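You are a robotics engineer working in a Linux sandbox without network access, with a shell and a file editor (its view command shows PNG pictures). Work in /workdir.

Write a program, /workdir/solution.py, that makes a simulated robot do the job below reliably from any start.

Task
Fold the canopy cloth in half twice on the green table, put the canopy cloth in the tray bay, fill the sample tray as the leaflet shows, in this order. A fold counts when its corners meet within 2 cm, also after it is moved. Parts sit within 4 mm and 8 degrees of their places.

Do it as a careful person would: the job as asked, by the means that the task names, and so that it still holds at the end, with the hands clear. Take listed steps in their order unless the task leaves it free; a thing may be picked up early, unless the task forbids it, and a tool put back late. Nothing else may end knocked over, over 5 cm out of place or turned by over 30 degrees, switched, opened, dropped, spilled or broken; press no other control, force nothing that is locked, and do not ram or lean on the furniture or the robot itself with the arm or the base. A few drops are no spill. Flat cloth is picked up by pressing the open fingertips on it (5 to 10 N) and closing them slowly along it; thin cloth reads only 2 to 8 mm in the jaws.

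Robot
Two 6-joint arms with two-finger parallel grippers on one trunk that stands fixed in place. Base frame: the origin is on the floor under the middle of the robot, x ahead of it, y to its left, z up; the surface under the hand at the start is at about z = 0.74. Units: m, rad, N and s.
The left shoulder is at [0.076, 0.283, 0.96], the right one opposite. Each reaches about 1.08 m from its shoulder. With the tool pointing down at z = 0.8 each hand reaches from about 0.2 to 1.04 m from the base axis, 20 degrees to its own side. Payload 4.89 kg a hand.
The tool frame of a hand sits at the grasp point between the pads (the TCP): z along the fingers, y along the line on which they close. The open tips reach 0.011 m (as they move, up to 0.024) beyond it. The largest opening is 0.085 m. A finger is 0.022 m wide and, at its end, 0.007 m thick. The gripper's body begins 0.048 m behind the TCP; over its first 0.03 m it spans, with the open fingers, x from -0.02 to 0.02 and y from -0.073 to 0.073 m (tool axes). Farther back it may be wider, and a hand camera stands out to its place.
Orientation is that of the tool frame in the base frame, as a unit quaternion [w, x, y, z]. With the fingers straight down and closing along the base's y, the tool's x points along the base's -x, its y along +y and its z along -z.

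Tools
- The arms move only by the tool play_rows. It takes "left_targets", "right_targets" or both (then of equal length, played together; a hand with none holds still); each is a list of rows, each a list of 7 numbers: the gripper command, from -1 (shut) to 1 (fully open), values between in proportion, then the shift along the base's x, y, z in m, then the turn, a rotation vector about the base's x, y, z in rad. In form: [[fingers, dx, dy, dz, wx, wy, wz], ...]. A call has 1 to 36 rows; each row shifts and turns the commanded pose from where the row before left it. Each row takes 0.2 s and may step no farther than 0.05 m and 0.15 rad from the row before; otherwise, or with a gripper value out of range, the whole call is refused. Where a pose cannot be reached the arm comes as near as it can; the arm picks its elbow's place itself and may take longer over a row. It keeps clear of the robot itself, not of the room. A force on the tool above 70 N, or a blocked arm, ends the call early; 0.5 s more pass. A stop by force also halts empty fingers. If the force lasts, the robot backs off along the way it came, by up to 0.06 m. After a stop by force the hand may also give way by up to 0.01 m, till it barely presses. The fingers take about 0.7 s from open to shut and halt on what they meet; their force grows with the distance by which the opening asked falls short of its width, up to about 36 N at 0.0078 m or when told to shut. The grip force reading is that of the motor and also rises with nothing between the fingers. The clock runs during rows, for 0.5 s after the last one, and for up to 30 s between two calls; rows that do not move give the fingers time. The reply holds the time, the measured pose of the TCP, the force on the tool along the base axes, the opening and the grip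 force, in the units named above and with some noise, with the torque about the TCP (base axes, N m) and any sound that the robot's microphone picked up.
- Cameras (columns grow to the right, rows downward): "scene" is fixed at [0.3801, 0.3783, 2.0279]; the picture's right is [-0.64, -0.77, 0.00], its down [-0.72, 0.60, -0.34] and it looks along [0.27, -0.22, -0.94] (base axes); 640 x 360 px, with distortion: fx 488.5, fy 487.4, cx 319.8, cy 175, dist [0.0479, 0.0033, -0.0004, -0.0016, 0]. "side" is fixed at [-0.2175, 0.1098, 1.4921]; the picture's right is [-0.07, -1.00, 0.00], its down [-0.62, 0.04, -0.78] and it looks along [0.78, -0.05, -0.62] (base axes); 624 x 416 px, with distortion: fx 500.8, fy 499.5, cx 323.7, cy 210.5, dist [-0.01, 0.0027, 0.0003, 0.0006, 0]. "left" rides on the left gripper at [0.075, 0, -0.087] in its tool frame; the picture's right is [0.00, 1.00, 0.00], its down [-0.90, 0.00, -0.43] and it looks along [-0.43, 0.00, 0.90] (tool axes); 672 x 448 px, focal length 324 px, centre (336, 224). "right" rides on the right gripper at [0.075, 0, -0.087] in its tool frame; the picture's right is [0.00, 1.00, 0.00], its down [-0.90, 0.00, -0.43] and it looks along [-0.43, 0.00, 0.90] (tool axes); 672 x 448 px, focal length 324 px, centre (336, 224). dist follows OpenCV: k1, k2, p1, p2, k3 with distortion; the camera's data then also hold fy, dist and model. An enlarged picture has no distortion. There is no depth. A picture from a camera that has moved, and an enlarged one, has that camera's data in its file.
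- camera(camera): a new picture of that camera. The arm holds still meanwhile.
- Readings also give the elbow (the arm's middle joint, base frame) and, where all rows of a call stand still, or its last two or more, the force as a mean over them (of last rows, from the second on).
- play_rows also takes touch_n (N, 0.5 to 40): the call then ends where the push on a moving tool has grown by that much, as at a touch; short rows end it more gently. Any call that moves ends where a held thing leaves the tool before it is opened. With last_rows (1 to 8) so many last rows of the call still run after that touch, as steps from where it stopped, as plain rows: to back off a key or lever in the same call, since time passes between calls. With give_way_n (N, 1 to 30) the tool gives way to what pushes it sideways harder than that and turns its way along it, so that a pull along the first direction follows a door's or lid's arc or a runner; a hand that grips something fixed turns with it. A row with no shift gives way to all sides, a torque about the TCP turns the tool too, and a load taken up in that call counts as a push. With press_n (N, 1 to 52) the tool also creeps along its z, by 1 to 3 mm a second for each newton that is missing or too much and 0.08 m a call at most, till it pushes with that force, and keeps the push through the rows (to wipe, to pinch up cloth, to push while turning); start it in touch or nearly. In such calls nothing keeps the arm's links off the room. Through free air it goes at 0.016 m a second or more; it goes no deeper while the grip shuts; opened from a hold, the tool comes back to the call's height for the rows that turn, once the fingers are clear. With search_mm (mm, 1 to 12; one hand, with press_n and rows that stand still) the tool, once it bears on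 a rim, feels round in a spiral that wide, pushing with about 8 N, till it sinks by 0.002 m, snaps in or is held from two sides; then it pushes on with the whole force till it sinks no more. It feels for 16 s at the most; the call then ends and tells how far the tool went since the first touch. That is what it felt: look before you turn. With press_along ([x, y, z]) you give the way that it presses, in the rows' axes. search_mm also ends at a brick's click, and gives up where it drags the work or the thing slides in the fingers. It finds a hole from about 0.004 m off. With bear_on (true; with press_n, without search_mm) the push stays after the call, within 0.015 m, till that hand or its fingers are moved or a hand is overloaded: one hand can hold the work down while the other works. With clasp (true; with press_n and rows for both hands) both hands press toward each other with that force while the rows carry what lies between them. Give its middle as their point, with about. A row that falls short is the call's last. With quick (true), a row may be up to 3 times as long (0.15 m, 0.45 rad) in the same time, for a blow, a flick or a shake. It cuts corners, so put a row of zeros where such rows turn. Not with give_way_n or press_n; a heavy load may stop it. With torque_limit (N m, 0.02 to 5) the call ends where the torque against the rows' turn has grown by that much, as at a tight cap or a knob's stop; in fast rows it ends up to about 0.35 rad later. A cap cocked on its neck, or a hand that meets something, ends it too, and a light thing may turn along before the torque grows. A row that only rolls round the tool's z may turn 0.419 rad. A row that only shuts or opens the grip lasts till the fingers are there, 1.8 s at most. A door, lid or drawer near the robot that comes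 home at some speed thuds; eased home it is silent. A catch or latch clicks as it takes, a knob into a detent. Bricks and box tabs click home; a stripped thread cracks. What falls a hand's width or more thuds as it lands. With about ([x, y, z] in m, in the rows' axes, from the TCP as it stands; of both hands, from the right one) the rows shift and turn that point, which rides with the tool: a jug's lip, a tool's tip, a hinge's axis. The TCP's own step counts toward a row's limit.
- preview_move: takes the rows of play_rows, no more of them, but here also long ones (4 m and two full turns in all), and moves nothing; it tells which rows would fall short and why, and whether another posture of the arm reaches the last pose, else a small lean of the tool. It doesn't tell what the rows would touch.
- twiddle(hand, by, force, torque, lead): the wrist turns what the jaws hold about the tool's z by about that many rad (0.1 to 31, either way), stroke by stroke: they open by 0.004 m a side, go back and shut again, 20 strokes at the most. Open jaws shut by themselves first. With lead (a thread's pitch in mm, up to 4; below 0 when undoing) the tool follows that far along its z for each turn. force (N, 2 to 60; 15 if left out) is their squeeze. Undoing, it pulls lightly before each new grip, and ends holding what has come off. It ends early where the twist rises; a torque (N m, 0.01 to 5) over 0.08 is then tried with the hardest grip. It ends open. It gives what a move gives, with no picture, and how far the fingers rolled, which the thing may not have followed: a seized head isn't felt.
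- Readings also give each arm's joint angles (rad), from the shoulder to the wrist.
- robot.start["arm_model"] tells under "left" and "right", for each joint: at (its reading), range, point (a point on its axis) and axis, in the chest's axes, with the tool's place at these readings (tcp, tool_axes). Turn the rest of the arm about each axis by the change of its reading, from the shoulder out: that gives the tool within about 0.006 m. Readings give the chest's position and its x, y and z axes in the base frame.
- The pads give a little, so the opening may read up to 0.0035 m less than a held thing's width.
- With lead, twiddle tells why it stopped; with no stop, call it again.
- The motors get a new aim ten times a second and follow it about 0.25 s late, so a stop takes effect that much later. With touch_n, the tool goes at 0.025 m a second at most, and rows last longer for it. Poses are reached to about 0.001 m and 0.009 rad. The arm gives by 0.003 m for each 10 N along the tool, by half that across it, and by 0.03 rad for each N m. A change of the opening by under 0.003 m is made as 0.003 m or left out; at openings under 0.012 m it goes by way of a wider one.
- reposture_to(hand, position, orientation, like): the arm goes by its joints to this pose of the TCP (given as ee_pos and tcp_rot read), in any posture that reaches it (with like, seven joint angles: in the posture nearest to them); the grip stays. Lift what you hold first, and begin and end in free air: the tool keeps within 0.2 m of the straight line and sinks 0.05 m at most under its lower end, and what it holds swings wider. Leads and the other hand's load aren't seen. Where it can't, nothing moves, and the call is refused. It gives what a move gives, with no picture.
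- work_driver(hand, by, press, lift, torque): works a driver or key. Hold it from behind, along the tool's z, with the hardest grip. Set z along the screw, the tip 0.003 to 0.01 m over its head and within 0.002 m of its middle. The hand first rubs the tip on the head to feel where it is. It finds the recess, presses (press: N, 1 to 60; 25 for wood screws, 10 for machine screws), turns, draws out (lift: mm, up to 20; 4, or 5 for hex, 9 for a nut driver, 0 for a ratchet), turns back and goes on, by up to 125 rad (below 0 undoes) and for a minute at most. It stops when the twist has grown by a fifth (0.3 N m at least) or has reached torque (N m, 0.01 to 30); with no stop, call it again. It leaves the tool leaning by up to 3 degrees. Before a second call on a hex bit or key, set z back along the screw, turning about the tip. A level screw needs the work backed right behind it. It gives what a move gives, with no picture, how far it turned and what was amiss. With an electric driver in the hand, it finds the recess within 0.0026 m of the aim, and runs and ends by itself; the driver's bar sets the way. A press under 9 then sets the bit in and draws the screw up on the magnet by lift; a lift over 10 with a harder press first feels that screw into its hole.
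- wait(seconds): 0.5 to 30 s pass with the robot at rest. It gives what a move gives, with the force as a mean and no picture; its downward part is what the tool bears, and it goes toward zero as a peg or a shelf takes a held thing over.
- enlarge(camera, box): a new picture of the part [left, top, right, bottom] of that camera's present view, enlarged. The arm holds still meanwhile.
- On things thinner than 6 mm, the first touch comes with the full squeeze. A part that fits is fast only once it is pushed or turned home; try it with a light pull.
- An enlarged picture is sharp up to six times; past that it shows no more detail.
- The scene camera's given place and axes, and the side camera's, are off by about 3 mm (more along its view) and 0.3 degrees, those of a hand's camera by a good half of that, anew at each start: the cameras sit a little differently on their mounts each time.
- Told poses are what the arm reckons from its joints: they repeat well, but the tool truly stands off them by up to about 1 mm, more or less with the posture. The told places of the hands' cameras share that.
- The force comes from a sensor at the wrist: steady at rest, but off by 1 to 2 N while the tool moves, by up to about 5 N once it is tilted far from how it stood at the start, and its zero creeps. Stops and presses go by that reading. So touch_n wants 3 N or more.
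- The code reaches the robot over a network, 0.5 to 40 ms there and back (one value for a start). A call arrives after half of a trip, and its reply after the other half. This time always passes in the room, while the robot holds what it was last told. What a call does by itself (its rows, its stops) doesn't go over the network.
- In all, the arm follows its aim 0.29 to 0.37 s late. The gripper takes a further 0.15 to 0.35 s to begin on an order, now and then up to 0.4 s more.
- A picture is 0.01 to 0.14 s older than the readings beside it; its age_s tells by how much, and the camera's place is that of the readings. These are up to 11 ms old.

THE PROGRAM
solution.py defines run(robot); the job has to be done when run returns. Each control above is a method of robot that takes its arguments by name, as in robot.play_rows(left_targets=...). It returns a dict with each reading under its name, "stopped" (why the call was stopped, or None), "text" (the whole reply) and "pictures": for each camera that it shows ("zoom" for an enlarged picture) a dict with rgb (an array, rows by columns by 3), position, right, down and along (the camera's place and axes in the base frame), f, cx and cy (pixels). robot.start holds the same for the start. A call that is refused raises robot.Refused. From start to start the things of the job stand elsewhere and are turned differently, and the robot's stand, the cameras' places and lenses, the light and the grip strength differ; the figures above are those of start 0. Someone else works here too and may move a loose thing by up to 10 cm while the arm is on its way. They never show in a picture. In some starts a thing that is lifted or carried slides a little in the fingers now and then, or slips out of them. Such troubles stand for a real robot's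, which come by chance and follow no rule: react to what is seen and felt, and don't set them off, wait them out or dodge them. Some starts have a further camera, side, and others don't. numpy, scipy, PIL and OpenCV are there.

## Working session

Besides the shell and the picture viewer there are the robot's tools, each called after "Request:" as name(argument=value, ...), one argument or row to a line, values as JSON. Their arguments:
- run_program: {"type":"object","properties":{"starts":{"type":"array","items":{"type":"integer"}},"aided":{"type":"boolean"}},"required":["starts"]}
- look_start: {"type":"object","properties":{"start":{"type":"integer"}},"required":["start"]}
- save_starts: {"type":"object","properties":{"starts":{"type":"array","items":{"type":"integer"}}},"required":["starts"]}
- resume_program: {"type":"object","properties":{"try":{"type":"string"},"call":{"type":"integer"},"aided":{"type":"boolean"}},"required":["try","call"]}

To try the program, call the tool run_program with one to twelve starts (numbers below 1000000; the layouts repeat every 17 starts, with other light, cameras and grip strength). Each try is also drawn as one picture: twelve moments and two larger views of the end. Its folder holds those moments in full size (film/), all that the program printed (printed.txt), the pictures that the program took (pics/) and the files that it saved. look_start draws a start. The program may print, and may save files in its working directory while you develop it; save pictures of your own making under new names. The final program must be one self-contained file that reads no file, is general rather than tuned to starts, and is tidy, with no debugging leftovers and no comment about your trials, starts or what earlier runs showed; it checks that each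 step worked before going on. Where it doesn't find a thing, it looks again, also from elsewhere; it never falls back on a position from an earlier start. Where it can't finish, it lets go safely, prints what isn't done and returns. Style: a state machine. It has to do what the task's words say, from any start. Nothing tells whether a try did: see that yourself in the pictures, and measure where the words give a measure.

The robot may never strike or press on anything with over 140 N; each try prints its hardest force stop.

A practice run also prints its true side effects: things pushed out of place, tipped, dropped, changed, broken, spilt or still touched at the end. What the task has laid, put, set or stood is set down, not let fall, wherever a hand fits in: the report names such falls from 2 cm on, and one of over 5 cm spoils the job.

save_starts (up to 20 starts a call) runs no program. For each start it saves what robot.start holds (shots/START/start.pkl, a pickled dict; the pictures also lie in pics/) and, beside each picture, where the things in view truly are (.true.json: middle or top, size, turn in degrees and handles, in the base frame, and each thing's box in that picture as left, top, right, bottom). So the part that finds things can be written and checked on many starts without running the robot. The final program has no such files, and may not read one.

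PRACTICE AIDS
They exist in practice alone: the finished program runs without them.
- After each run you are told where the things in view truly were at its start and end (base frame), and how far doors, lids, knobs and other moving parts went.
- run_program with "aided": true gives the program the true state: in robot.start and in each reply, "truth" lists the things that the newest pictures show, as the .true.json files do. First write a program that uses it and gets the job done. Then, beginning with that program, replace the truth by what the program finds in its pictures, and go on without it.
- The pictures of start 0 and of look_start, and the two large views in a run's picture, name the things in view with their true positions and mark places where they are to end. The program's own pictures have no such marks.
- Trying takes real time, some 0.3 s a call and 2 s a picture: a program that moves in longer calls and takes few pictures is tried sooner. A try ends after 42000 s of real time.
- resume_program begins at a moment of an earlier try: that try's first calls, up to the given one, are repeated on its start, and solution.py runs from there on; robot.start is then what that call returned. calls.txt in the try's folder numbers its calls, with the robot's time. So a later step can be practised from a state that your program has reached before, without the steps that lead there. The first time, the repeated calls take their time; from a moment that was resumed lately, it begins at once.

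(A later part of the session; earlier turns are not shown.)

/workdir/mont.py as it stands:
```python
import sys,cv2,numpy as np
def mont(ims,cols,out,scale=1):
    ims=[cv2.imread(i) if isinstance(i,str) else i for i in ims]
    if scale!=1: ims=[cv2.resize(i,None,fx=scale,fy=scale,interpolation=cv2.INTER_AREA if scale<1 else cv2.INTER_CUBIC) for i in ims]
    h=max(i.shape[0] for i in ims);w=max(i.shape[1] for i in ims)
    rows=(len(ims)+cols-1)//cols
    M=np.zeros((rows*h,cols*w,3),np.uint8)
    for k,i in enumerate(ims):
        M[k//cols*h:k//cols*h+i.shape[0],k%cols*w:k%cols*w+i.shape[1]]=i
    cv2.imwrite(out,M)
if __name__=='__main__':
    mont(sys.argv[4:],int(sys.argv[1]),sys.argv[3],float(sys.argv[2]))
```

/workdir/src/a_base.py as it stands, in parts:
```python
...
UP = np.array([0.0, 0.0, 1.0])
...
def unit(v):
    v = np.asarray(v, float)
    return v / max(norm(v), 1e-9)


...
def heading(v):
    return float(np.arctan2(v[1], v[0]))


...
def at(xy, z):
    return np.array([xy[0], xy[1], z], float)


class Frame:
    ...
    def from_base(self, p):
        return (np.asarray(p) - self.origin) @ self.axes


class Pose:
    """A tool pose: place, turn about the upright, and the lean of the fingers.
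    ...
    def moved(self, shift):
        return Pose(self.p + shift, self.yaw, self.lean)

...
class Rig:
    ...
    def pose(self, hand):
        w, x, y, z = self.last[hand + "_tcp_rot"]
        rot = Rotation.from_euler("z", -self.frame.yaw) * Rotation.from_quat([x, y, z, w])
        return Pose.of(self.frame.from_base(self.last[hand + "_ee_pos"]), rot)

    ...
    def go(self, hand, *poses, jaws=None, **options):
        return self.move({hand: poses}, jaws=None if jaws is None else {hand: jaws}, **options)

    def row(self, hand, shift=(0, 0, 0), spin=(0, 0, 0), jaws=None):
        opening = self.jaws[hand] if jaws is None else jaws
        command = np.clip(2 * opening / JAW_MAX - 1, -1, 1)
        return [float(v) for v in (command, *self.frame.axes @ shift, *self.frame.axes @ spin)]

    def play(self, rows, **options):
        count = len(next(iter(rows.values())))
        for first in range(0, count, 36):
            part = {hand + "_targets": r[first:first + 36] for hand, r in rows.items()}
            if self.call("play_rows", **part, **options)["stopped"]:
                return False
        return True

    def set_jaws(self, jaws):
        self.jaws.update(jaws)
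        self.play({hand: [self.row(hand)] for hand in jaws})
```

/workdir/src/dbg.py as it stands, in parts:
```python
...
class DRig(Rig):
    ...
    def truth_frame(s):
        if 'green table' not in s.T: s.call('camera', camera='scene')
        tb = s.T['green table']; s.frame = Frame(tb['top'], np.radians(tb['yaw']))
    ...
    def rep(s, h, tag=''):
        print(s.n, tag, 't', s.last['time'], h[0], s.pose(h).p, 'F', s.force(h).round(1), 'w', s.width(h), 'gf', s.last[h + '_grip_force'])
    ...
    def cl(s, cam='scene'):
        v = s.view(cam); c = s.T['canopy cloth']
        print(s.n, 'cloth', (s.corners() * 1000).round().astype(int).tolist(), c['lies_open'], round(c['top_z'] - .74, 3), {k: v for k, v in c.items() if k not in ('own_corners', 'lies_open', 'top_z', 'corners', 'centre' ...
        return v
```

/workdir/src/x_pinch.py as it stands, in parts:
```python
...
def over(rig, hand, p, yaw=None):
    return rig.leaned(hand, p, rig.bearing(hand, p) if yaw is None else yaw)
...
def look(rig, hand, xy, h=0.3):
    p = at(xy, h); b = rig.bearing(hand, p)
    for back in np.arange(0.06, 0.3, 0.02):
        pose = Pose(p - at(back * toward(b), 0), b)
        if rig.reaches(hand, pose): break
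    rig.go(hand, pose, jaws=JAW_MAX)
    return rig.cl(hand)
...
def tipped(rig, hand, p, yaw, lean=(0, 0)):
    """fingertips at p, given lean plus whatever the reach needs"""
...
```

View /workdir/tmp/a.png

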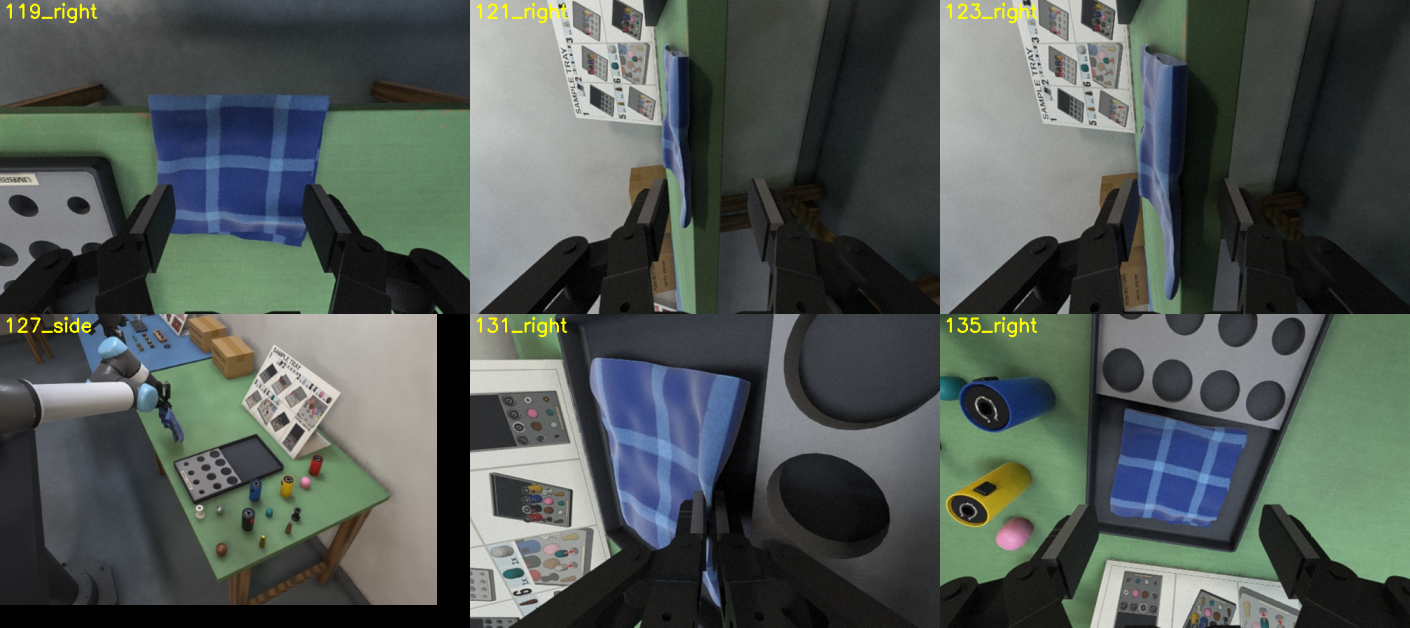

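```bash
cd /workdir && ls && cat build.sh && wc -l src/* && cat src/a_base.py
```

```text
__pycache__
build.sh
dev.py
kite.py
lib0.py
mont.py
pics
runs
sheet.py
shots
solution.py
src
start0
tab.py
tmp
#!/bin/bash
# build.sh a b c -> solution.py ; stdin appended if "-" is given
cd /workdir/src; cat "$@" > /workdir/solution.py; python3 -m py_compile /workdir/solution.py
  300 src/a_base.py
   25 src/dbg.py
   32 src/x_carry.py
   73 src/x_pinch.py
  430 total
import cv2
import numpy as np
from scipy import ndimage, optimize
from scipy.spatial.transform import Rotation

HANDS = ("left", "right")
UP = np.array([0.0, 0.0, 1.0])
FINGERS_DOWN = Rotation.from_quat([0, 1, 0, 0])
JAW_MAX = 0.085


# ---------------------------------------------------------------- geometry

def norm(v):
    return float(np.linalg.norm(v))


def unit(v):
    v = np.asarray(v, float)
    return v / max(norm(v), 1e-9)


def wrap(angle, period=2 * np.pi):
    return (angle + period / 2) % period - period / 2


def heading(v):
    return float(np.arctan2(v[1], v[0]))


def toward(angle):
    return np.array([np.cos(angle), np.sin(angle)])


def left_of(v):
    return np.array([-v[1], v[0]])


def at(xy, z):
    return np.array([xy[0], xy[1], z], float)


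class Frame:
    """A level frame, given by its origin and turn in the robot's base frame."""

    def __init__(self, origin, yaw):
        self.origin = np.array(origin, float)
        self.yaw = float(yaw)
        self.axes = Rotation.from_euler("z", yaw).as_matrix()

    def to_base(self, p):
        return self.origin + np.asarray(p) @ self.axes.T

    def from_base(self, p):
        return (np.asarray(p) - self.origin) @ self.axes


class Pose:
    """A tool pose: place, turn about the upright, and the lean of the fingers.

    With no lean the hand's camera sits opposite to toward(yaw) and the jaws
    close across it. The lean is a level vector: where the fingers point, in rad.
    """

    def __init__(self, p, yaw, lean=(0.0, 0.0)):
        self.p = np.array(p, float)
        self.yaw = float(yaw)
        self.lean = np.array(lean, float)

    @property
    def rot(self):
        tip = Rotation.from_rotvec([self.lean[1], -self.lean[0], 0.0])
        return tip * Rotation.from_euler("z", self.yaw) * FINGERS_DOWN

    @staticmethod
    def of(p, rot):
        z = rot.apply(UP)
        lean = unit(z[:2]) * np.arccos(np.clip(-z[2], -1, 1))
        level = Rotation.from_rotvec([-lean[1], lean[0], 0.0]) * rot
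        return Pose(p, heading(level.apply([-1.0, 0, 0])), lean)

    def moved(self, shift):
        return Pose(self.p + shift, self.yaw, self.lean)

    def placed(self, p):
        return Pose(p, self.yaw, self.lean)

    def blend(self, other, s):
        return Pose(self.p + s * (other.p - self.p), self.yaw + s * (other.yaw - self.yaw),
                    self.lean + s * (other.lean - self.lean))


class View:
    """A picture with its camera's data, in a given frame."""

    def __init__(self, picture, frame):
        self.rgb = np.asarray(picture["rgb"])
        self.height, self.width = self.rgb.shape[:2]
        self.eye = frame.from_base(picture["position"])
        axes = np.array([picture[k] for k in ("right", "down", "along")], float) @ frame.axes
        self.axes = Rotation.from_matrix(axes).as_matrix()
        self.focal = np.array([picture["f"], picture.get("fy", picture["f"])], float)
        self.centre = np.array([picture["cx"], picture["cy"]], float) - 0.5
        self.dist = np.array(picture.get("dist", np.zeros(5)), float)

    def _bend(self, n):
        k1, k2, p1, p2, k3 = self.dist[:5]
        x, y = n[..., 0], n[..., 1]
        r2 = np.minimum(x * x + y * y, 3.0)
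        k = 1 + r2 * (k1 + r2 * (k2 + r2 * k3))
        return np.stack([x * k + 2 * p1 * x * y + p2 * (r2 + 2 * x * x),
                         y * k + p1 * (r2 + 2 * y * y) + 2 * p2 * x * y], -1)

    def pixel(self, points):
        c = (np.asarray(points, float) - self.eye) @ self.axes.T
        n = c[..., :2] / np.maximum(c[..., 2:], 1e-4)
        return (self._bend(n) if self.dist.any() else n) * self.focal + self.centre

    def ray(self, pixels):
        seen = (np.asarray(pixels, float) - self.centre) / self.focal
        n = seen
        if self.dist.any():
            for _ in range(6):
                n = n + seen - self._bend(n)
        return np.concatenate([n, np.ones_like(n[..., :1])], -1) @ self.axes

    def ground(self, pixels, z=0.0):
        ray = self.ray(pixels)
        return self.eye + ray * ((z - self.eye[2]) / ray[..., 2:])

    def shows(self, points, margin=0):
        uv = self.pixel(points)
        return ((uv >= margin) & (uv <= np.array([self.width, self.height]) - 1 - margin)).all(-1)

    def sample(self, points, image=None):
        """The picture's values at a 2-D array of points; 0 outside of it."""
        uv = np.clip(self.pixel(points), -9, 9999).astype(np.float32)
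        return cv2.remap(self.rgb if image is None else image, uv[..., 0], uv[..., 1], cv2.INTER_LINEAR)


class Grid:
    """A raster over the table: columns along x, rows along y."""

    def __init__(self, low, high, step):
        self.low, self.step = np.array(low, float), step
        self.size = np.round((np.array(high) - self.low) / step).astype(int) + 1

    def points(self, z=0.0):
        x, y = np.meshgrid(*(self.low[k] + self.step * np.arange(self.size[k]) for k in (0, 1)))
        return np.stack([x, y, np.full_like(x, z)], -1)

    def cell(self, xy):
        return (np.asarray(xy)[..., :2] - self.low) / self.step

    def place(self, cells):
        return self.low + self.step * np.asarray(cells)

    def read(self, image, xy):
        cells = self.cell(xy)
        return ndimage.map_coordinates(image, [cells[..., 1], cells[..., 0]], order=1, output=float)


# ---------------------------------------------------------------- the robot

class Arm:
    """What one arm can reach, from the robot's own model of it."""

    def __init__(self, start, hand):
        model = start["arm_model"][hand]
        point = np.array(model["point"]) + start["chest position"]
        tcp = np.array(model["tcp"]) + start["chest position"]
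        across = np.array(model["axis"][1])
        self.root = at(point[0], point[1][2])
        self.upper = norm(np.cross(point[3] - point[1], across))
        self.fore = norm(np.cross(point[4] - point[3], across))
        self.offset = float((point[5] - point[0]) @ across)
        self.wrist = float((point[6] - point[5]) @ np.cross(across, UP))
        self.tool = norm(np.cross(tcp - point[5], model["axis"][5]))

    def posture(self, p, rot):
        """The share of its length that the arm stretches, the wrist's roll and the arm's bearing."""
        x, _, z = rot.as_matrix().T
        w = p - self.tool * z - self.root
        bearing = heading(w) - np.arcsin(np.clip(self.offset / max(norm(w[:2]), 1e-6), -1, 1))
        outward = unit(np.cross(z, at(left_of(toward(bearing)), 0)))
        w = w - self.wrist * outward
        stretch = np.hypot(w[:2] @ toward(bearing), w[2]) / (self.upper + self.fore)
        roll = np.arctan2(np.cross(-x, outward) @ z, -x @ outward)
        return float(stretch), float(roll), float(bearing)


class Rig:
    """Moves and pictures, in the frame of the work place."""

    STRETCH = 0.985
    ROLL = 2.9

    def __init__(self, robot):
        self.robot = robot
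        self.last = robot.start
        self.arms = {hand: Arm(robot.start, hand) for hand in HANDS}
        self.jaws = {hand: JAW_MAX for hand in HANDS}
        self.frame = Frame([0, 0, 0], 0)

    def call(self, control, **arguments):
        reply = getattr(self.robot, control)(**arguments)
        if "left_ee_pos" in reply:
            self.last = reply
        return reply

    def view(self, camera):
        return View(self.call("camera", camera=camera)["pictures"][camera], self.frame)

    def zoom(self, camera, box):
        reply = self.call("enlarge", camera=camera, box=[int(round(v)) for v in box])
        return View(reply["pictures"]["zoom"], self.frame)

    def wait(self, seconds):
        self.call("wait", seconds=seconds)

    def width(self, hand):
        return self.last[hand + "_width"]

    def force(self, hand):
        return np.array(self.last[hand + "_contact_force"]) @ self.frame.axes

    def pose(self, hand):
        w, x, y, z = self.last[hand + "_tcp_rot"]
        rot = Rotation.from_euler("z", -self.frame.yaw) * Rotation.from_quat([x, y, z, w])
        return Pose.of(self.frame.from_base(self.last[hand + "_ee_pos"]), rot)

    def posture(self, hand, pose):
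        rot = Rotation.from_euler("z", self.frame.yaw) * pose.rot
        stretch, roll, bearing = self.arms[hand].posture(self.frame.to_base(pose.p), rot)
        return stretch, roll, bearing - self.frame.yaw

    def bearing(self, hand, p):
        """The yaw at which the hand at p has its camera toward the arm."""
        return self.posture(hand, Pose(p, 0.0))[2]

    def reaches(self, hand, pose):
        stretch, roll, _ = self.posture(hand, pose)
        return stretch <= self.STRETCH and abs(roll) <= self.ROLL

    def leaned(self, hand, p, yaw, way=None, least=0.0, most=1.3):
        """The pose at p that leans as little along way as the reach allows, or None."""
        way = toward(self.bearing(hand, p)) if way is None else way
        for lean in np.arange(least, most + 1e-6, 0.04):
            pose = Pose(p, yaw, lean * way)
            if self.reaches(hand, pose):
                return pose
        return None

    def _unwound(self, hand, pose):
        bearing = self.bearing(hand, pose.p)
        return Pose(pose.p, bearing + wrap(pose.yaw - bearing), pose.lean)

    def move(self, paths, speed=0.22, turn=0.7, jaws=None, **options):
        """Takes each hand through its list of poses, both in step; True unless it was stopped."""
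        for hand, opening in (jaws or {}).items():
            self.jaws[hand] = opening
        paths = {hand: [self._unwound(hand, pose) for pose in [self.pose(hand)] + list(path)]
                 for hand, path in paths.items()}
        legs = len(next(iter(paths.values()))) - 1
        spans = [max(max(norm(p[k + 1].p - p[k].p) / speed,
                         (abs(p[k + 1].yaw - p[k].yaw) + norm(p[k + 1].lean - p[k].lean)) / turn, 1e-6)
                     for p in paths.values()) for k in range(legs)]
        ends = np.concatenate([[0], np.cumsum(spans)])
        count = int(np.ceil(ends[-1] / 0.2))
        pace = np.ones(count) if count < 3 else np.array([0.35, 0.75] + [1.0] * (count - 2) + [0.7, 0.3])
        marks = np.interp(np.cumsum(pace) / pace.sum() * ends[-1], ends, np.arange(legs + 1))
        rows = {}
        for hand, path in paths.items():
            poses = [path[0]]
            for mark in marks:
                k = min(int(mark), legs - 1)
                poses.append(path[k].blend(path[k + 1], mark - k))
            rows[hand] = [self.row(hand, b.p - a.p, (b.rot * a.rot.inv()).as_rotvec())
                          for a, b in zip(poses, poses[1:])]
        return self.play(rows, **options)

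    def go(self, hand, *poses, jaws=None, **options):
        return self.move({hand: poses}, jaws=None if jaws is None else {hand: jaws}, **options)

    def row(self, hand, shift=(0, 0, 0), spin=(0, 0, 0), jaws=None):
        opening = self.jaws[hand] if jaws is None else jaws
        command = np.clip(2 * opening / JAW_MAX - 1, -1, 1)
        return [float(v) for v in (command, *self.frame.axes @ shift, *self.frame.axes @ spin)]

    def play(self, rows, **options):
        count = len(next(iter(rows.values())))
        for first in range(0, count, 36):
            part = {hand + "_targets": r[first:first + 36] for hand, r in rows.items()}
            if self.call("play_rows", **part, **options)["stopped"]:
                return False
        return True

    def set_jaws(self, jaws):
        self.jaws.update(jaws)
        self.play({hand: [self.row(hand)] for hand in jaws})
```

```bash
cd /workdir && cat src/dbg.py src/x_pinch.py src/x_carry.py dev.py sheet.py kite.py; ls runs
```

```text
import pickle
np.set_printoptions(precision=3, suppress=True, linewidth=200)
class DRig(Rig):
    def __init__(s, robot):
        Rig.__init__(s, robot); s.T = {}; s.n = 0; s.log = []
        for t in robot.start.get('truth') or []: s.T[t['name']] = t
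    def truth_frame(s):
        if 'green table' not in s.T: s.call('camera', camera='scene')
        tb = s.T['green table']; s.frame = Frame(tb['top'], np.radians(tb['yaw']))
    def call(s, c, **k):
        r = Rig.call(s, c, **k); s.n += 1
        for t in r.get('truth') or []: s.T[t['name']] = t
        if r.get('pictures'): s.log.append((s.n, r.get('truth'), {k: v for k, v in s.last.items() if k not in ('pictures', 'text', 'truth', 'arm_model')})); pickle.dump(s.log, open('log.pkl', 'wb'))
        for l in r['text'].split('\n'):
            if c == 'play_rows' and not l.startswith(('time', 'left_', 'right_', 'chest', 'left joints', 'right joints')) and 'as much as was asked' not in l: print('  !', s.n, l[:150])
        return r
    def rep(s, h, tag=''):
        print(s.n, tag, 't', s.last['time'], h[0], s.pose(h).p, 'F', s.force(h).round(1), 'w', s.width(h), 'gf', s.last[h + '_grip_force'])
    def corners(s):
        return s.frame.from_base(s.T['canopy cloth']['own_corners'])
    def cl(s, cam='scene'):
        v = s.view(cam); c = s.T['canopy cloth']
        print(s.n, 'cloth', (s.corners() * 1000).round().astype(int).tolist(), c['lies_open'], round(c['top_z'] - .74, 3), {k: v for k, v in c.items() if k not in ('own_corners', 'lies_open', 'top_z', 'corners', 'centre', 'name')})
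        return v

def pinch_pose(rig, hand, xy, axis):
    best = None
    for yaw in (axis + np.pi / 2, axis - np.pi / 2):
        b = rig.bearing(hand, at(xy, 0))
        way = toward(yaw) * np.sign(np.cos(yaw - b))
        pose = rig.leaned(hand, at(xy, 0.03), yaw, way, most=0.9)
        if pose is not None:
            cost = abs(wrap(yaw - b))
            if best is None or cost < best[0]: best = cost, pose
def over(rig, hand, p, yaw=None):
    return rig.leaned(hand, p, rig.bearing(hand, p) if yaw is None else yaw)
def pinch(rig, hand, pose, w=0.04, press=7, n=8):
    lean = norm(pose.lean)
    tip = at(pose.p[:2] - unit(pose.lean) * (0.022 * np.sin(lean) - 0.011 * np.cos(lean) * (lean > 0.05)), 0.023 * np.cos(lean) + 0.011 * np.sin(lean))
    pose = pose.placed(tip)
    rig.go(hand, over(rig, hand, tip + 0.08 * UP, pose.yaw), pose.moved(0.03 * UP), pose.moved(0.008 * UP), jaws=w)
    rig.go(hand, pose.moved(-0.01 * UP), touch_n=4); rig.rep(hand, 'touch')
    ws = [w] + list(np.linspace(w, 0, n + 1)) + [0]
    rig.play({hand: [rig.row(hand, jaws=x) for x in ws]}, press_n=press); rig.jaws[hand] = 0; rig.rep(hand, 'pinch')
    rig.go(hand, pose.moved(0.02 * UP)); rig.rep(hand, 'lift')
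    return rig.width(hand) > 0.0008
def look(rig, hand, xy, h=0.3):
    p = at(xy, h); b = rig.bearing(hand, p)
    for back in np.arange(0.06, 0.3, 0.02):
        pose = Pose(p - at(back * toward(b), 0), b)
        if rig.reaches(hand, pose): break
    rig.go(hand, pose, jaws=JAW_MAX)
    return rig.cl(hand)
def zoom_on(rig, hand, v, pts, pad=0.05):
    pts = np.asarray(pts)
    box = np.array([p + [dx, dy, 0] for p in pts for dx in (-pad, pad) for dy in (-pad, pad)])
    uv = v.pixel(box); lo, hi = np.maximum(uv.min(0), 0), np.minimum(uv.max(0), [v.width, v.height])
    return rig.zoom(hand, [*lo, *hi])
def outline(rig):
    c = rig.T['canopy cloth']
    return np.vstack([rig.frame.from_base(c['corners']), rig.corners()])
def drag_lay(rig, hand, S, E):
    S, E = np.array(S), np.array(E)
    rig.go(hand, over(rig, hand, at(rig.pose(hand).p, 0.2), rig.pose(hand).yaw), over(rig, hand, at(S, 0.39)))
    rig.go(hand, *[over(rig, hand, at(S + s * (E - S), z)) for s, z in ((0.15, 0.33), (0.5, 0.19), (0.9, 0.05), (1, 0.032))], speed=0.14)
    rig.set_jaws({hand: 0.04})
    rig.go(hand, rig.pose(hand).moved(0.03 * UP))
import os
def start_no():
    return int(os.getcwd().split('start')[-1].split('_')[0].split('/')[0])
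def held(rig, hand, p, yaw):
    """pose with fingertips at p, leaning about the jaw axis or toward the reach as needed"""
    pose = rig.leaned(hand, np.array(p) + 0.022 * UP, yaw)
    return pose.placed(np.array(p) - 0.022 * pose.rot.apply(UP))
def tip(rig, hand):
    q = rig.pose(hand); return q.p + 0.022 * q.rot.apply(UP)
def two(rig, pts, half, yaws, x0=-0.05, **k):
    return rig.move({h: [held(rig, h, [x0 + s * half, y, z], yaws[h]) for y, z in pts] for h, s in (('left', -1), ('right', 1))}, **k)
def stretch(rig):
    a, b = rig.pose('left'), rig.pose('right'); d = unit(b.p - a.p)
    rig.move({'left': [a.moved(-0.08 * d)], 'right': [b.moved(0.08 * d)]}, touch_n=4, speed=0.05)
    half = norm(tip(rig, 'left') - tip(rig, 'right')) / 2
    print('span', round(2 * half, 3), rig.force('left').round(1))
    return half
def park(rig):
    rig.go('right', rig.pose('right').moved(0.06 * UP), Pose([0.45, -0.35, 0.3], rig.bearing('right', [0.45, -0.35, 0.3])))
def inward(C, k):
    return unit(unit(C[(k + 1) % 4] - C[k])[:2] + unit(C[(k - 1) % 4] - C[k])[:2])
def tipped(rig, hand, p, yaw, lean=(0, 0)):
    """fingertips at p, given lean plus whatever the reach needs"""
    way = toward(rig.bearing(hand, np.array(p)))
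    for more in np.arange(0, 1.2, 0.04):
        pose = Pose(p, yaw, np.array(lean) + more * way)
        pose = pose.placed(np.array(p) - 0.022 * pose.rot.apply(UP))
        if rig.reaches(hand, pose): return pose
    print('unreachable', hand, p, yaw, lean, rig.posture(hand, pose)); return pose
def edge(rig):
    O=rig.frame.from_base(rig.T['canopy cloth']['corners'])
    O=O[np.argsort(O[:,1])[:2]];O=O[np.argsort(O[:,0])];print(O.ravel())
    return O.mean(0)[:2],unit((O[1]-O[0])[:2])
def run(robot):
    rig=DRig(robot);rig.truth_frame()
    rig.cl()
    m,d=edge(rig)
    rig.go('left',over(rig,'left',[-0.3,-0.35,0.3]))
    h='right'
    p=Pose(at(m+0.042*left_of(d),0.03),heading(d)+np.pi/2)
    rig.go(h,p.moved(0.1*UP),p,jaws=0.07)
    rig.go(h,p.moved(-0.025*UP),touch_n=3);rig.rep(h)
    s=-0.355-m[1];n=12
    rig.play({h:[rig.row(h)]*2+[rig.row(h,(0,s/n,0))]*n+[rig.row(h)]},press_n=3);rig.rep(h)
    rig.go(h,rig.pose(h).moved(0.08*UP))
    rig.cl(h)
    m,d=edge(rig)
    yaw=np.pi
    rig.go(h,tipped(rig,h,[m[0],-0.42,0.1],yaw,(0,0.8)),tipped(rig,h,[m[0],-0.40,0.0],yaw,(0,1.35)),jaws=0.045)
    rig.cl(h)
    rig.go(h,tipped(rig,h,[m[0],-0.336,0.001],yaw,(0,1.35)),speed=0.05);rig.rep(h)
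    rig.cl(h)
    rig.play({h:[rig.row(h,jaws=x) for x in (0.03,0.015,0,0)]});rig.jaws[h]=0;rig.rep(h)
    rig.go(h,*[tipped(rig,h,[m[0],y,z],yaw,(0,l)) for y,z,l in ((-0.33,0.05,1.1),(-0.26,0.18,0.5))],speed=0.1)
    rig.cl('side');rig.rep(h)
    rig.go(h,tipped(rig,h,[0.225,0.035,0.18],yaw,(0,0.5)))
    rig.go(h,*[tipped(rig,h,[0.225,y,z],yaw,(0,l)) for y,z,l in [(0.03,0.13,0.5),(-0.05,0.045,0.7),(-0.085,0.015,0.75)]],speed=0.06)
    rig.cl(h)
    rig.set_jaws({h:0.018})
    rig.go(h,*[tipped(rig,h,[0.225,y,z],yaw,(0,l)) for y,z,l in [(-0.105,0.04,0.7),(-0.11,0.12,0.3)]])
    v=look(rig,h,[0.225,-0.03],0.18)
import json,glob,pickle,sys,os,cv2,numpy as np
from mont import mont
np.set_printoptions(precision=3,suppress=True,linewidth=200)
def load_src(*names):
    g={}
    for n in names: exec(compile(open('/workdir/src/'+n).read(),n,'exec'),g)
    return g
def pic(png):
    d=json.load(open(png[:-4]+'.json'));d['rgb']=cv2.imread(png)[:,:,::-1].copy();return d
def start_truth(s):
    T={}
    for f in glob.glob(f'/workdir/shots/{s%17}/pics/*.true.json'):
        for t in json.load(open(f))['things']: T[t['name']]=t
    return T
def table(s):
    t=start_truth(s)['green table'];return t['top'],np.radians(t['yaw'])
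def save(im,name='a'): cv2.imwrite(f'/workdir/tmp/{name}.png',im[:,:,::-1] if im.ndim==3 else im)
import sys,glob,cv2
from mont import mont
# sheet.py run pattern cols scale [from to]
run=sys.argv[1];pats=sys.argv[2].split(',')
fs=sorted(f for p in pats for f in glob.glob(f'runs/{run}/pics/*{p}*.png'))
if len(sys.argv)>5: fs=[f for f in fs if int(sys.argv[5])<=int(f.split('/')[-1].split('_')[0])<=int(sys.argv[6])]
ims=[]
for f in fs:
    i=cv2.imread(f);cv2.putText(i,f.split('/')[-1][:-4],(5,25),0,0.9,(0,255,255),2);ims.append(i)
print(len(ims));mont(ims,int(sys.argv[3]),'tmp/a.png',float(sys.argv[4]))
from dev import *
globals().update(load_src('a_base.py'))
def items(pat,kind='zoom'):
    for run in sorted(glob.glob('runs/'+pat)):
        s=int(run.split('start')[-1].split('_')[0]);F=Frame(*table(s))
        log=pickle.load(open(run+'/log.pkl','rb'))
        fs=sorted(f for f in glob.glob(run+'/pics/*.png') if not os.path.basename(f).startswith('000'))
        for f,(n,tr,last) in zip(fs,log):
            if kind not in f: continue
            c=[t for t in tr or [] if t['name']=='canopy cloth']
            yield f,View(pic(f),F),(F.from_base(c[0]['own_corners']) if c else None)
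if __name__=='__main__':
    ims=[]
    for f,v,C in items(sys.argv[1]):
        im=v.rgb.copy()
        if C is not None:
          for k,p in enumerate(v.pixel(C)):
            p=tuple(int(x) for x in p);cv2.circle(im,p,5,(255,0,0),1);cv2.putText(im,str(k),(p[0]+5,p[1]),0,0.6,(255,255,0),1)
        cv2.putText(im,f[5:-4].replace('/pics',''),(5,20),0,0.6,(255,255,0),1)
        ims.append(im[:,:,::-1])
    mont(ims,int(sys.argv[2]),'tmp/a.png',float(sys.argv[3]))
002_start0
002_start4
003_start4
004_start4
005_start13
005_start14
005_start4
006_start13
007_start0
007_start1
007_start16
007_start2
007_start5
007_start6
008_start13
009_start13
010_start13
011_start13
012_start13
013_start13
```

View /workdir/start0/pics/000_side.png

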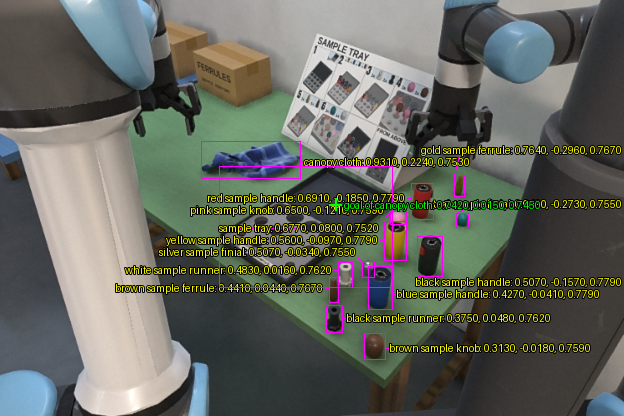

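```bash
cd /workdir && ls runs/013_start13 runs/013_start13/pics runs/013_start13/film; cat runs/013_start13/printed.txt; python3 sheet.py '013*' right,side,scene 3 0.7; cat shots/0/pics/*side.true.json | head -c 3000
```

```text
runs/013_start13:
calls.txt
film
film.png
log.pkl
pics
printed.txt
solution.py

runs/013_start13/film:
00_171s.png
01_171s.png
02_171s.png
03_171s.png
04_183s.png
05_183s.png
06_194s.png
07_194s.png
08_205s.png
09_205s.png
10_212s.png
11_212s.png

runs/013_start13/pics:
111_left.json
111_left.png
112_scene.json
112_scene.png
119_right.json
119_right.png
121_right.json
121_right.png
123_right.json
123_right.png
127_side.json
127_side.png
131_right.json
131_right.png
135_right.json
135_right.png
1 cloth [[-58, -118, 8], [-56, -117, 14], [-56, -105, 17], [-59, -108, 13]] 0.25 0.02 {}
[-0.061 -0.251  0.01   0.073 -0.252  0.01 ]
4  t 179.2 r [ 0.006 -0.21   0.019] F [-1.  -0.1  1.6] w 0.0704 gf 1.0
5  t 182.9 r [ 0.006 -0.313  0.018] F [-1.   1.2  3.2] w 0.0704 gf 0.5
7 cloth [[-59, -220, 8], [-57, -219, 14], [-57, -208, 17], [-59, -211, 13]] 0.25 0.02 {}
[-0.062 -0.354  0.01   0.073 -0.356  0.008]
9 cloth [[-59, -220, 8], [-57, -219, 14], [-57, -208, 17], [-59, -211, 13]] 0.25 0.02 {}
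10  t 191.8 r [ 0.005 -0.358  0.006] F [-1.3  1.8  6.5] w 0.0452 gf 0.0
11 cloth [[-59, -220, 8], [-57, -219, 14], [-57, -208, 17], [-59, -211, 13]] 0.25 0.02 {}
12  t 194.1 r [ 0.005 -0.363  0.006] F [  1.  -11.2   6.6] w 0.0027 gf 31.1
14 cloth [[-42, -276, 57], [-51, -244, 58], [-52, -248, 49], [-45, -258, 47]] 0.09 0.196 {}
14  t 197.3 r [ 0.006 -0.265  0.199] F [-1.5  0.2  1.4] w 0.0024 gf 30.9
17 cloth [[165, 0, 7], [164, 34, 7], [161, 41, 6], [165, 16, 7]] 0.24 0.029 {}
21 cloth [[165, -4, 6], [164, 31, 7], [161, 39, 6], [165, 14, 7]] 0.25 0.023 {}
7
{"time_s": 0.0, "things": [{"name": "canopy cloth", "centre": [0.931, 0.224, 0.753], "corners": [[0.948, 0.092, 0.751], [1.016, 0.157, 0.757], [0.91, 0.359, 0.752], [0.863, 0.217, 0.744]], "top_z": 0.785, "own_corners": [[0.91, 0.359, 0.752], [0.917, 0.258, 0.741], [0.978, 0.168, 0.741], [1.018, 0.222, 0.75]], "lies_open": 0.32, "box": [201, 141, 300, 178]}, {"name": "green table", "top": [0.919, 0.156, 0.74], "size": [1.18, 0.66], "yaw": -135.0}, {"name": "tray bay", "top": [0.742, 0.015, 0.745], "size": [0.2, 0.174], "yaw": -135.0}, {"name": "red sample handle", "centre": [0.691, -0.185, 0.779], "size": [0.042, 0.04, 0.078], "yaw": -102.0, "tilt": 0, "foot_top_z": [0.74, 0.818], "box": [411, 183, 433, 219]}, {"name": "black sample handle", "centre": [0.507, -0.157, 0.779], "size": [0.042, 0.04, 0.078], "yaw": 111.0, "tilt": 0, "foot_top_z": [0.74, 0.818], "box": [417, 236, 442, 276]}, {"name": "blue sample handle", "centre": [0.427, -0.041, 0.779], "size": [0.042, 0.04, 0.078], "yaw": 53.0, "tilt": 0, "foot_top_z": [0.74, 0.818], "box": [368, 266, 392, 309]}, {"name": "yellow sample handle", "centre": [0.56, -0.097, 0.779], "size": [0.042, 0.04, 0.078], "yaw": -43.0, "tilt": 0, "foot_top_z": [0.74, 0.818], "box": [384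, 221, 406, 260]}, {"name": "black sample runner", "centre": [0.375, 0.048, 0.762], "size": [0.03, 0.03, 0.045], "yaw": 74.0, "tilt": 0, "foot_top_z": [0.74, 0.785], "box": [326, 305, 342, 332]}, {"name": "white sample runner", "centre": [0.483, 0.016, 0.762], "size": [0.03, 0.03, 0.045], "yaw": 166.0, "tilt": 0, "foot_top_z": [0.74, 0.785], "box": [338, 262, 352, 287]}, {"name": "brown sample knob", "centre": [0.313, -0.018, 0.759], "size": [0.036, 0.036, 0.038], "yaw": 105.0, "tilt": 0, "foot_top_z": [0.74, 0.778], "box": [364, 333, 385, 359]}, {"name": "pink sample knob", "centre": [0.65, -0.121, 0.759], "size": [0.036, 0.036, 0.038], "yaw": -32.0, "tilt": 0, "foot_top_z": [0.74, 0.778], "box": [390, 211, 406, 224]}, {"name": "brown sample ferrule", "centre": [0.441, 0.044, 0.767], "size": [0.019, 0.019, 0.055], "yaw": 25.0, "tilt": 0, "foot_top_z": [0.74, 0.795], "box": [329, 277, 338, 302]}, {"name": "gold sample ferrule", "centre": [0.764, -0.296, 0.767], "size": [0.019, 0.019, 0.055], "yaw": -16.0, "tilt": 0, "foot_top_z": [0.74, 0.795], "box": [454, 175, 464, 196]}, {"name": "silver sample finial", "centre": [0.507, -0.034, 0.755], "size": [0.024, 0.024, 0.03], "yaw": 59.0, "tilt": 0, "foot_top_z": [0.74, 0.77], "box": [362, 261, 374, 277]}, {"name": "teal sample finial", "centre": [0.649, -0.273, 0.755], "size": [0.024, 0.024, 0.03], "yaw": 65.0, "tilt": 0, "foot_top_z": [0.74, 0.77], "box": [456, 213, 468, 227]}, {"name": "sample tray", "centre": [0.677, 0.08, 0.752], "size": [0.212, 0.37, 0.024], "yaw": -135.0, "tilt": 0, "foot_top_z": [0.74, 0.764], "box": [219, 166, 392, 287]}]}
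```

View /workdir/tmp/a.png

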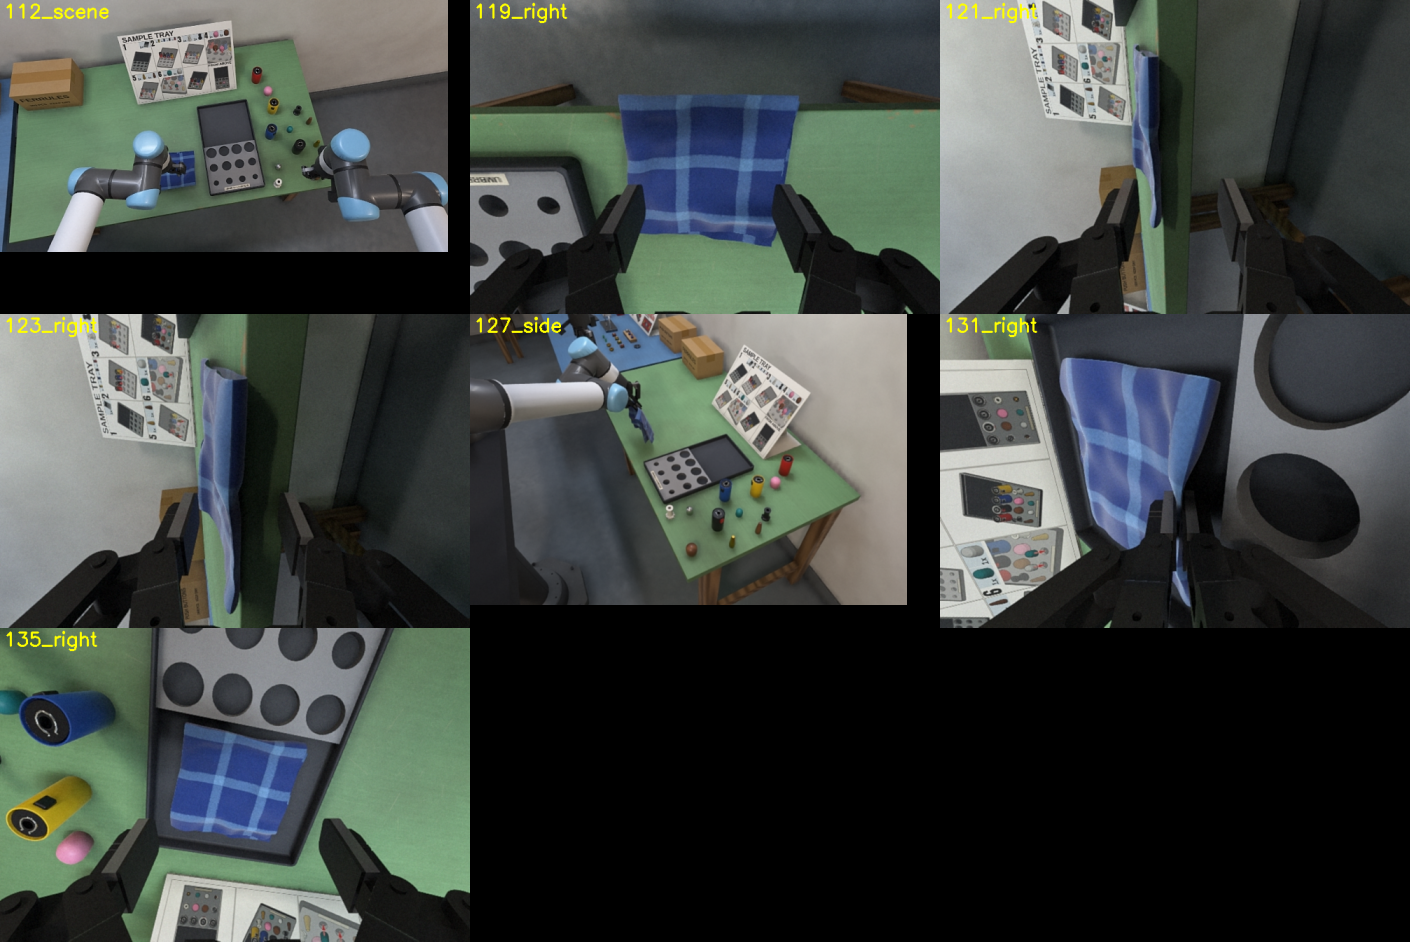

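```bash
cd /workdir && cat > src/x_carry.py <<'EOF'
def box(rig):
    O=rig.frame.from_base(rig.T['canopy cloth']['corners'])
    return O
def edge(rig):
    O=box(rig)
    O=O[np.argsort(O[:,1])[:2]];O=O[np.argsort(O[:,0])];print(O.ravel())
    return O.mean(0)[:2],unit((O[1]-O[0])[:2])
def run(robot):
    rig=DRig(robot);rig.truth_frame()
    rig.cl()
    m,d=edge(rig);c=box(rig).mean(0)[:2]
    rig.go('left',over(rig,'left',[-0.3,-0.35,0.3]))
    h='right'
    p=Pose(at(c,0.03),heading(d)+np.pi)
    rig.go(h,p.moved(0.1*UP),p,jaws=0.07)
    rig.go(h,p.moved(-0.025*UP),touch_n=3);rig.rep(h)
    goal=np.array([-0.02,-0.33-0.03+0.068]);n=24
    mid=np.array([-0.02,-0.2])
    rig.play({h:[rig.row(h)]*2+[rig.row(h,at((mid-c)/n,0),(0,0,(-np.pi-heading(d))/n))]*n+[rig.row(h,at((goal-mid)/8,0))]*8+[rig.row(h)]},press_n=3);rig.rep(h)
    rig.go(h,rig.pose(h).moved(0.08*UP))
    rig.cl(h)
    m,d=edge(rig)
    yaw=np.pi
    x=m[0]+0.015
    rig.go(h,tipped(rig,h,[x,-0.42,0.1],yaw,(0,0.8)),tipped(rig,h,[x,-0.40,0.004],yaw,(0,1.35)),jaws=0.045)
    rig.go(h,tipped(rig,h,[x,-0.337,0.004],yaw,(0,1.35)),speed=0.05);rig.rep(h)
    rig.cl(h)
    rig.play({h:[rig.row(h,jaws=x) for x in (0.03,0.015,0,0)]});rig.jaws[h]=0;rig.rep(h)
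    rig.go(h,*[tipped(rig,h,[x,y,z],yaw,(0,l)) for y,z,l in ((-0.33,0.05,1.1),(-0.26,0.18,0.5))],speed=0.1)
    rig.cl('side');rig.rep(h)
    rig.go(h,tipped(rig,h,[0.24,0.03,0.18],yaw,(0,0.5)))
    rig.cl('side')
    rig.go(h,*[tipped(rig,h,[0.24,y,z],yaw,(0,l)) for y,z,l in [(0.025,0.125,0.5),(-0.04,0.055,0.75),(-0.075,0.02,0.9)]],speed=0.06)
    rig.cl(h);rig.rep(h)
    rig.set_jaws({h:0.018})
    rig.go(h,*[tipped(rig,h,[0.24,y,z],yaw,(0,l)) for y,z,l in [(-0.1,0.04,0.9),(-0.11,0.12,0.3)]])
    v=look(rig,h,[0.225,-0.03],0.18)
EOF
./build.sh a_base.py dbg.py x_pinch.py x_carry.py
```

```text
(no output)
```

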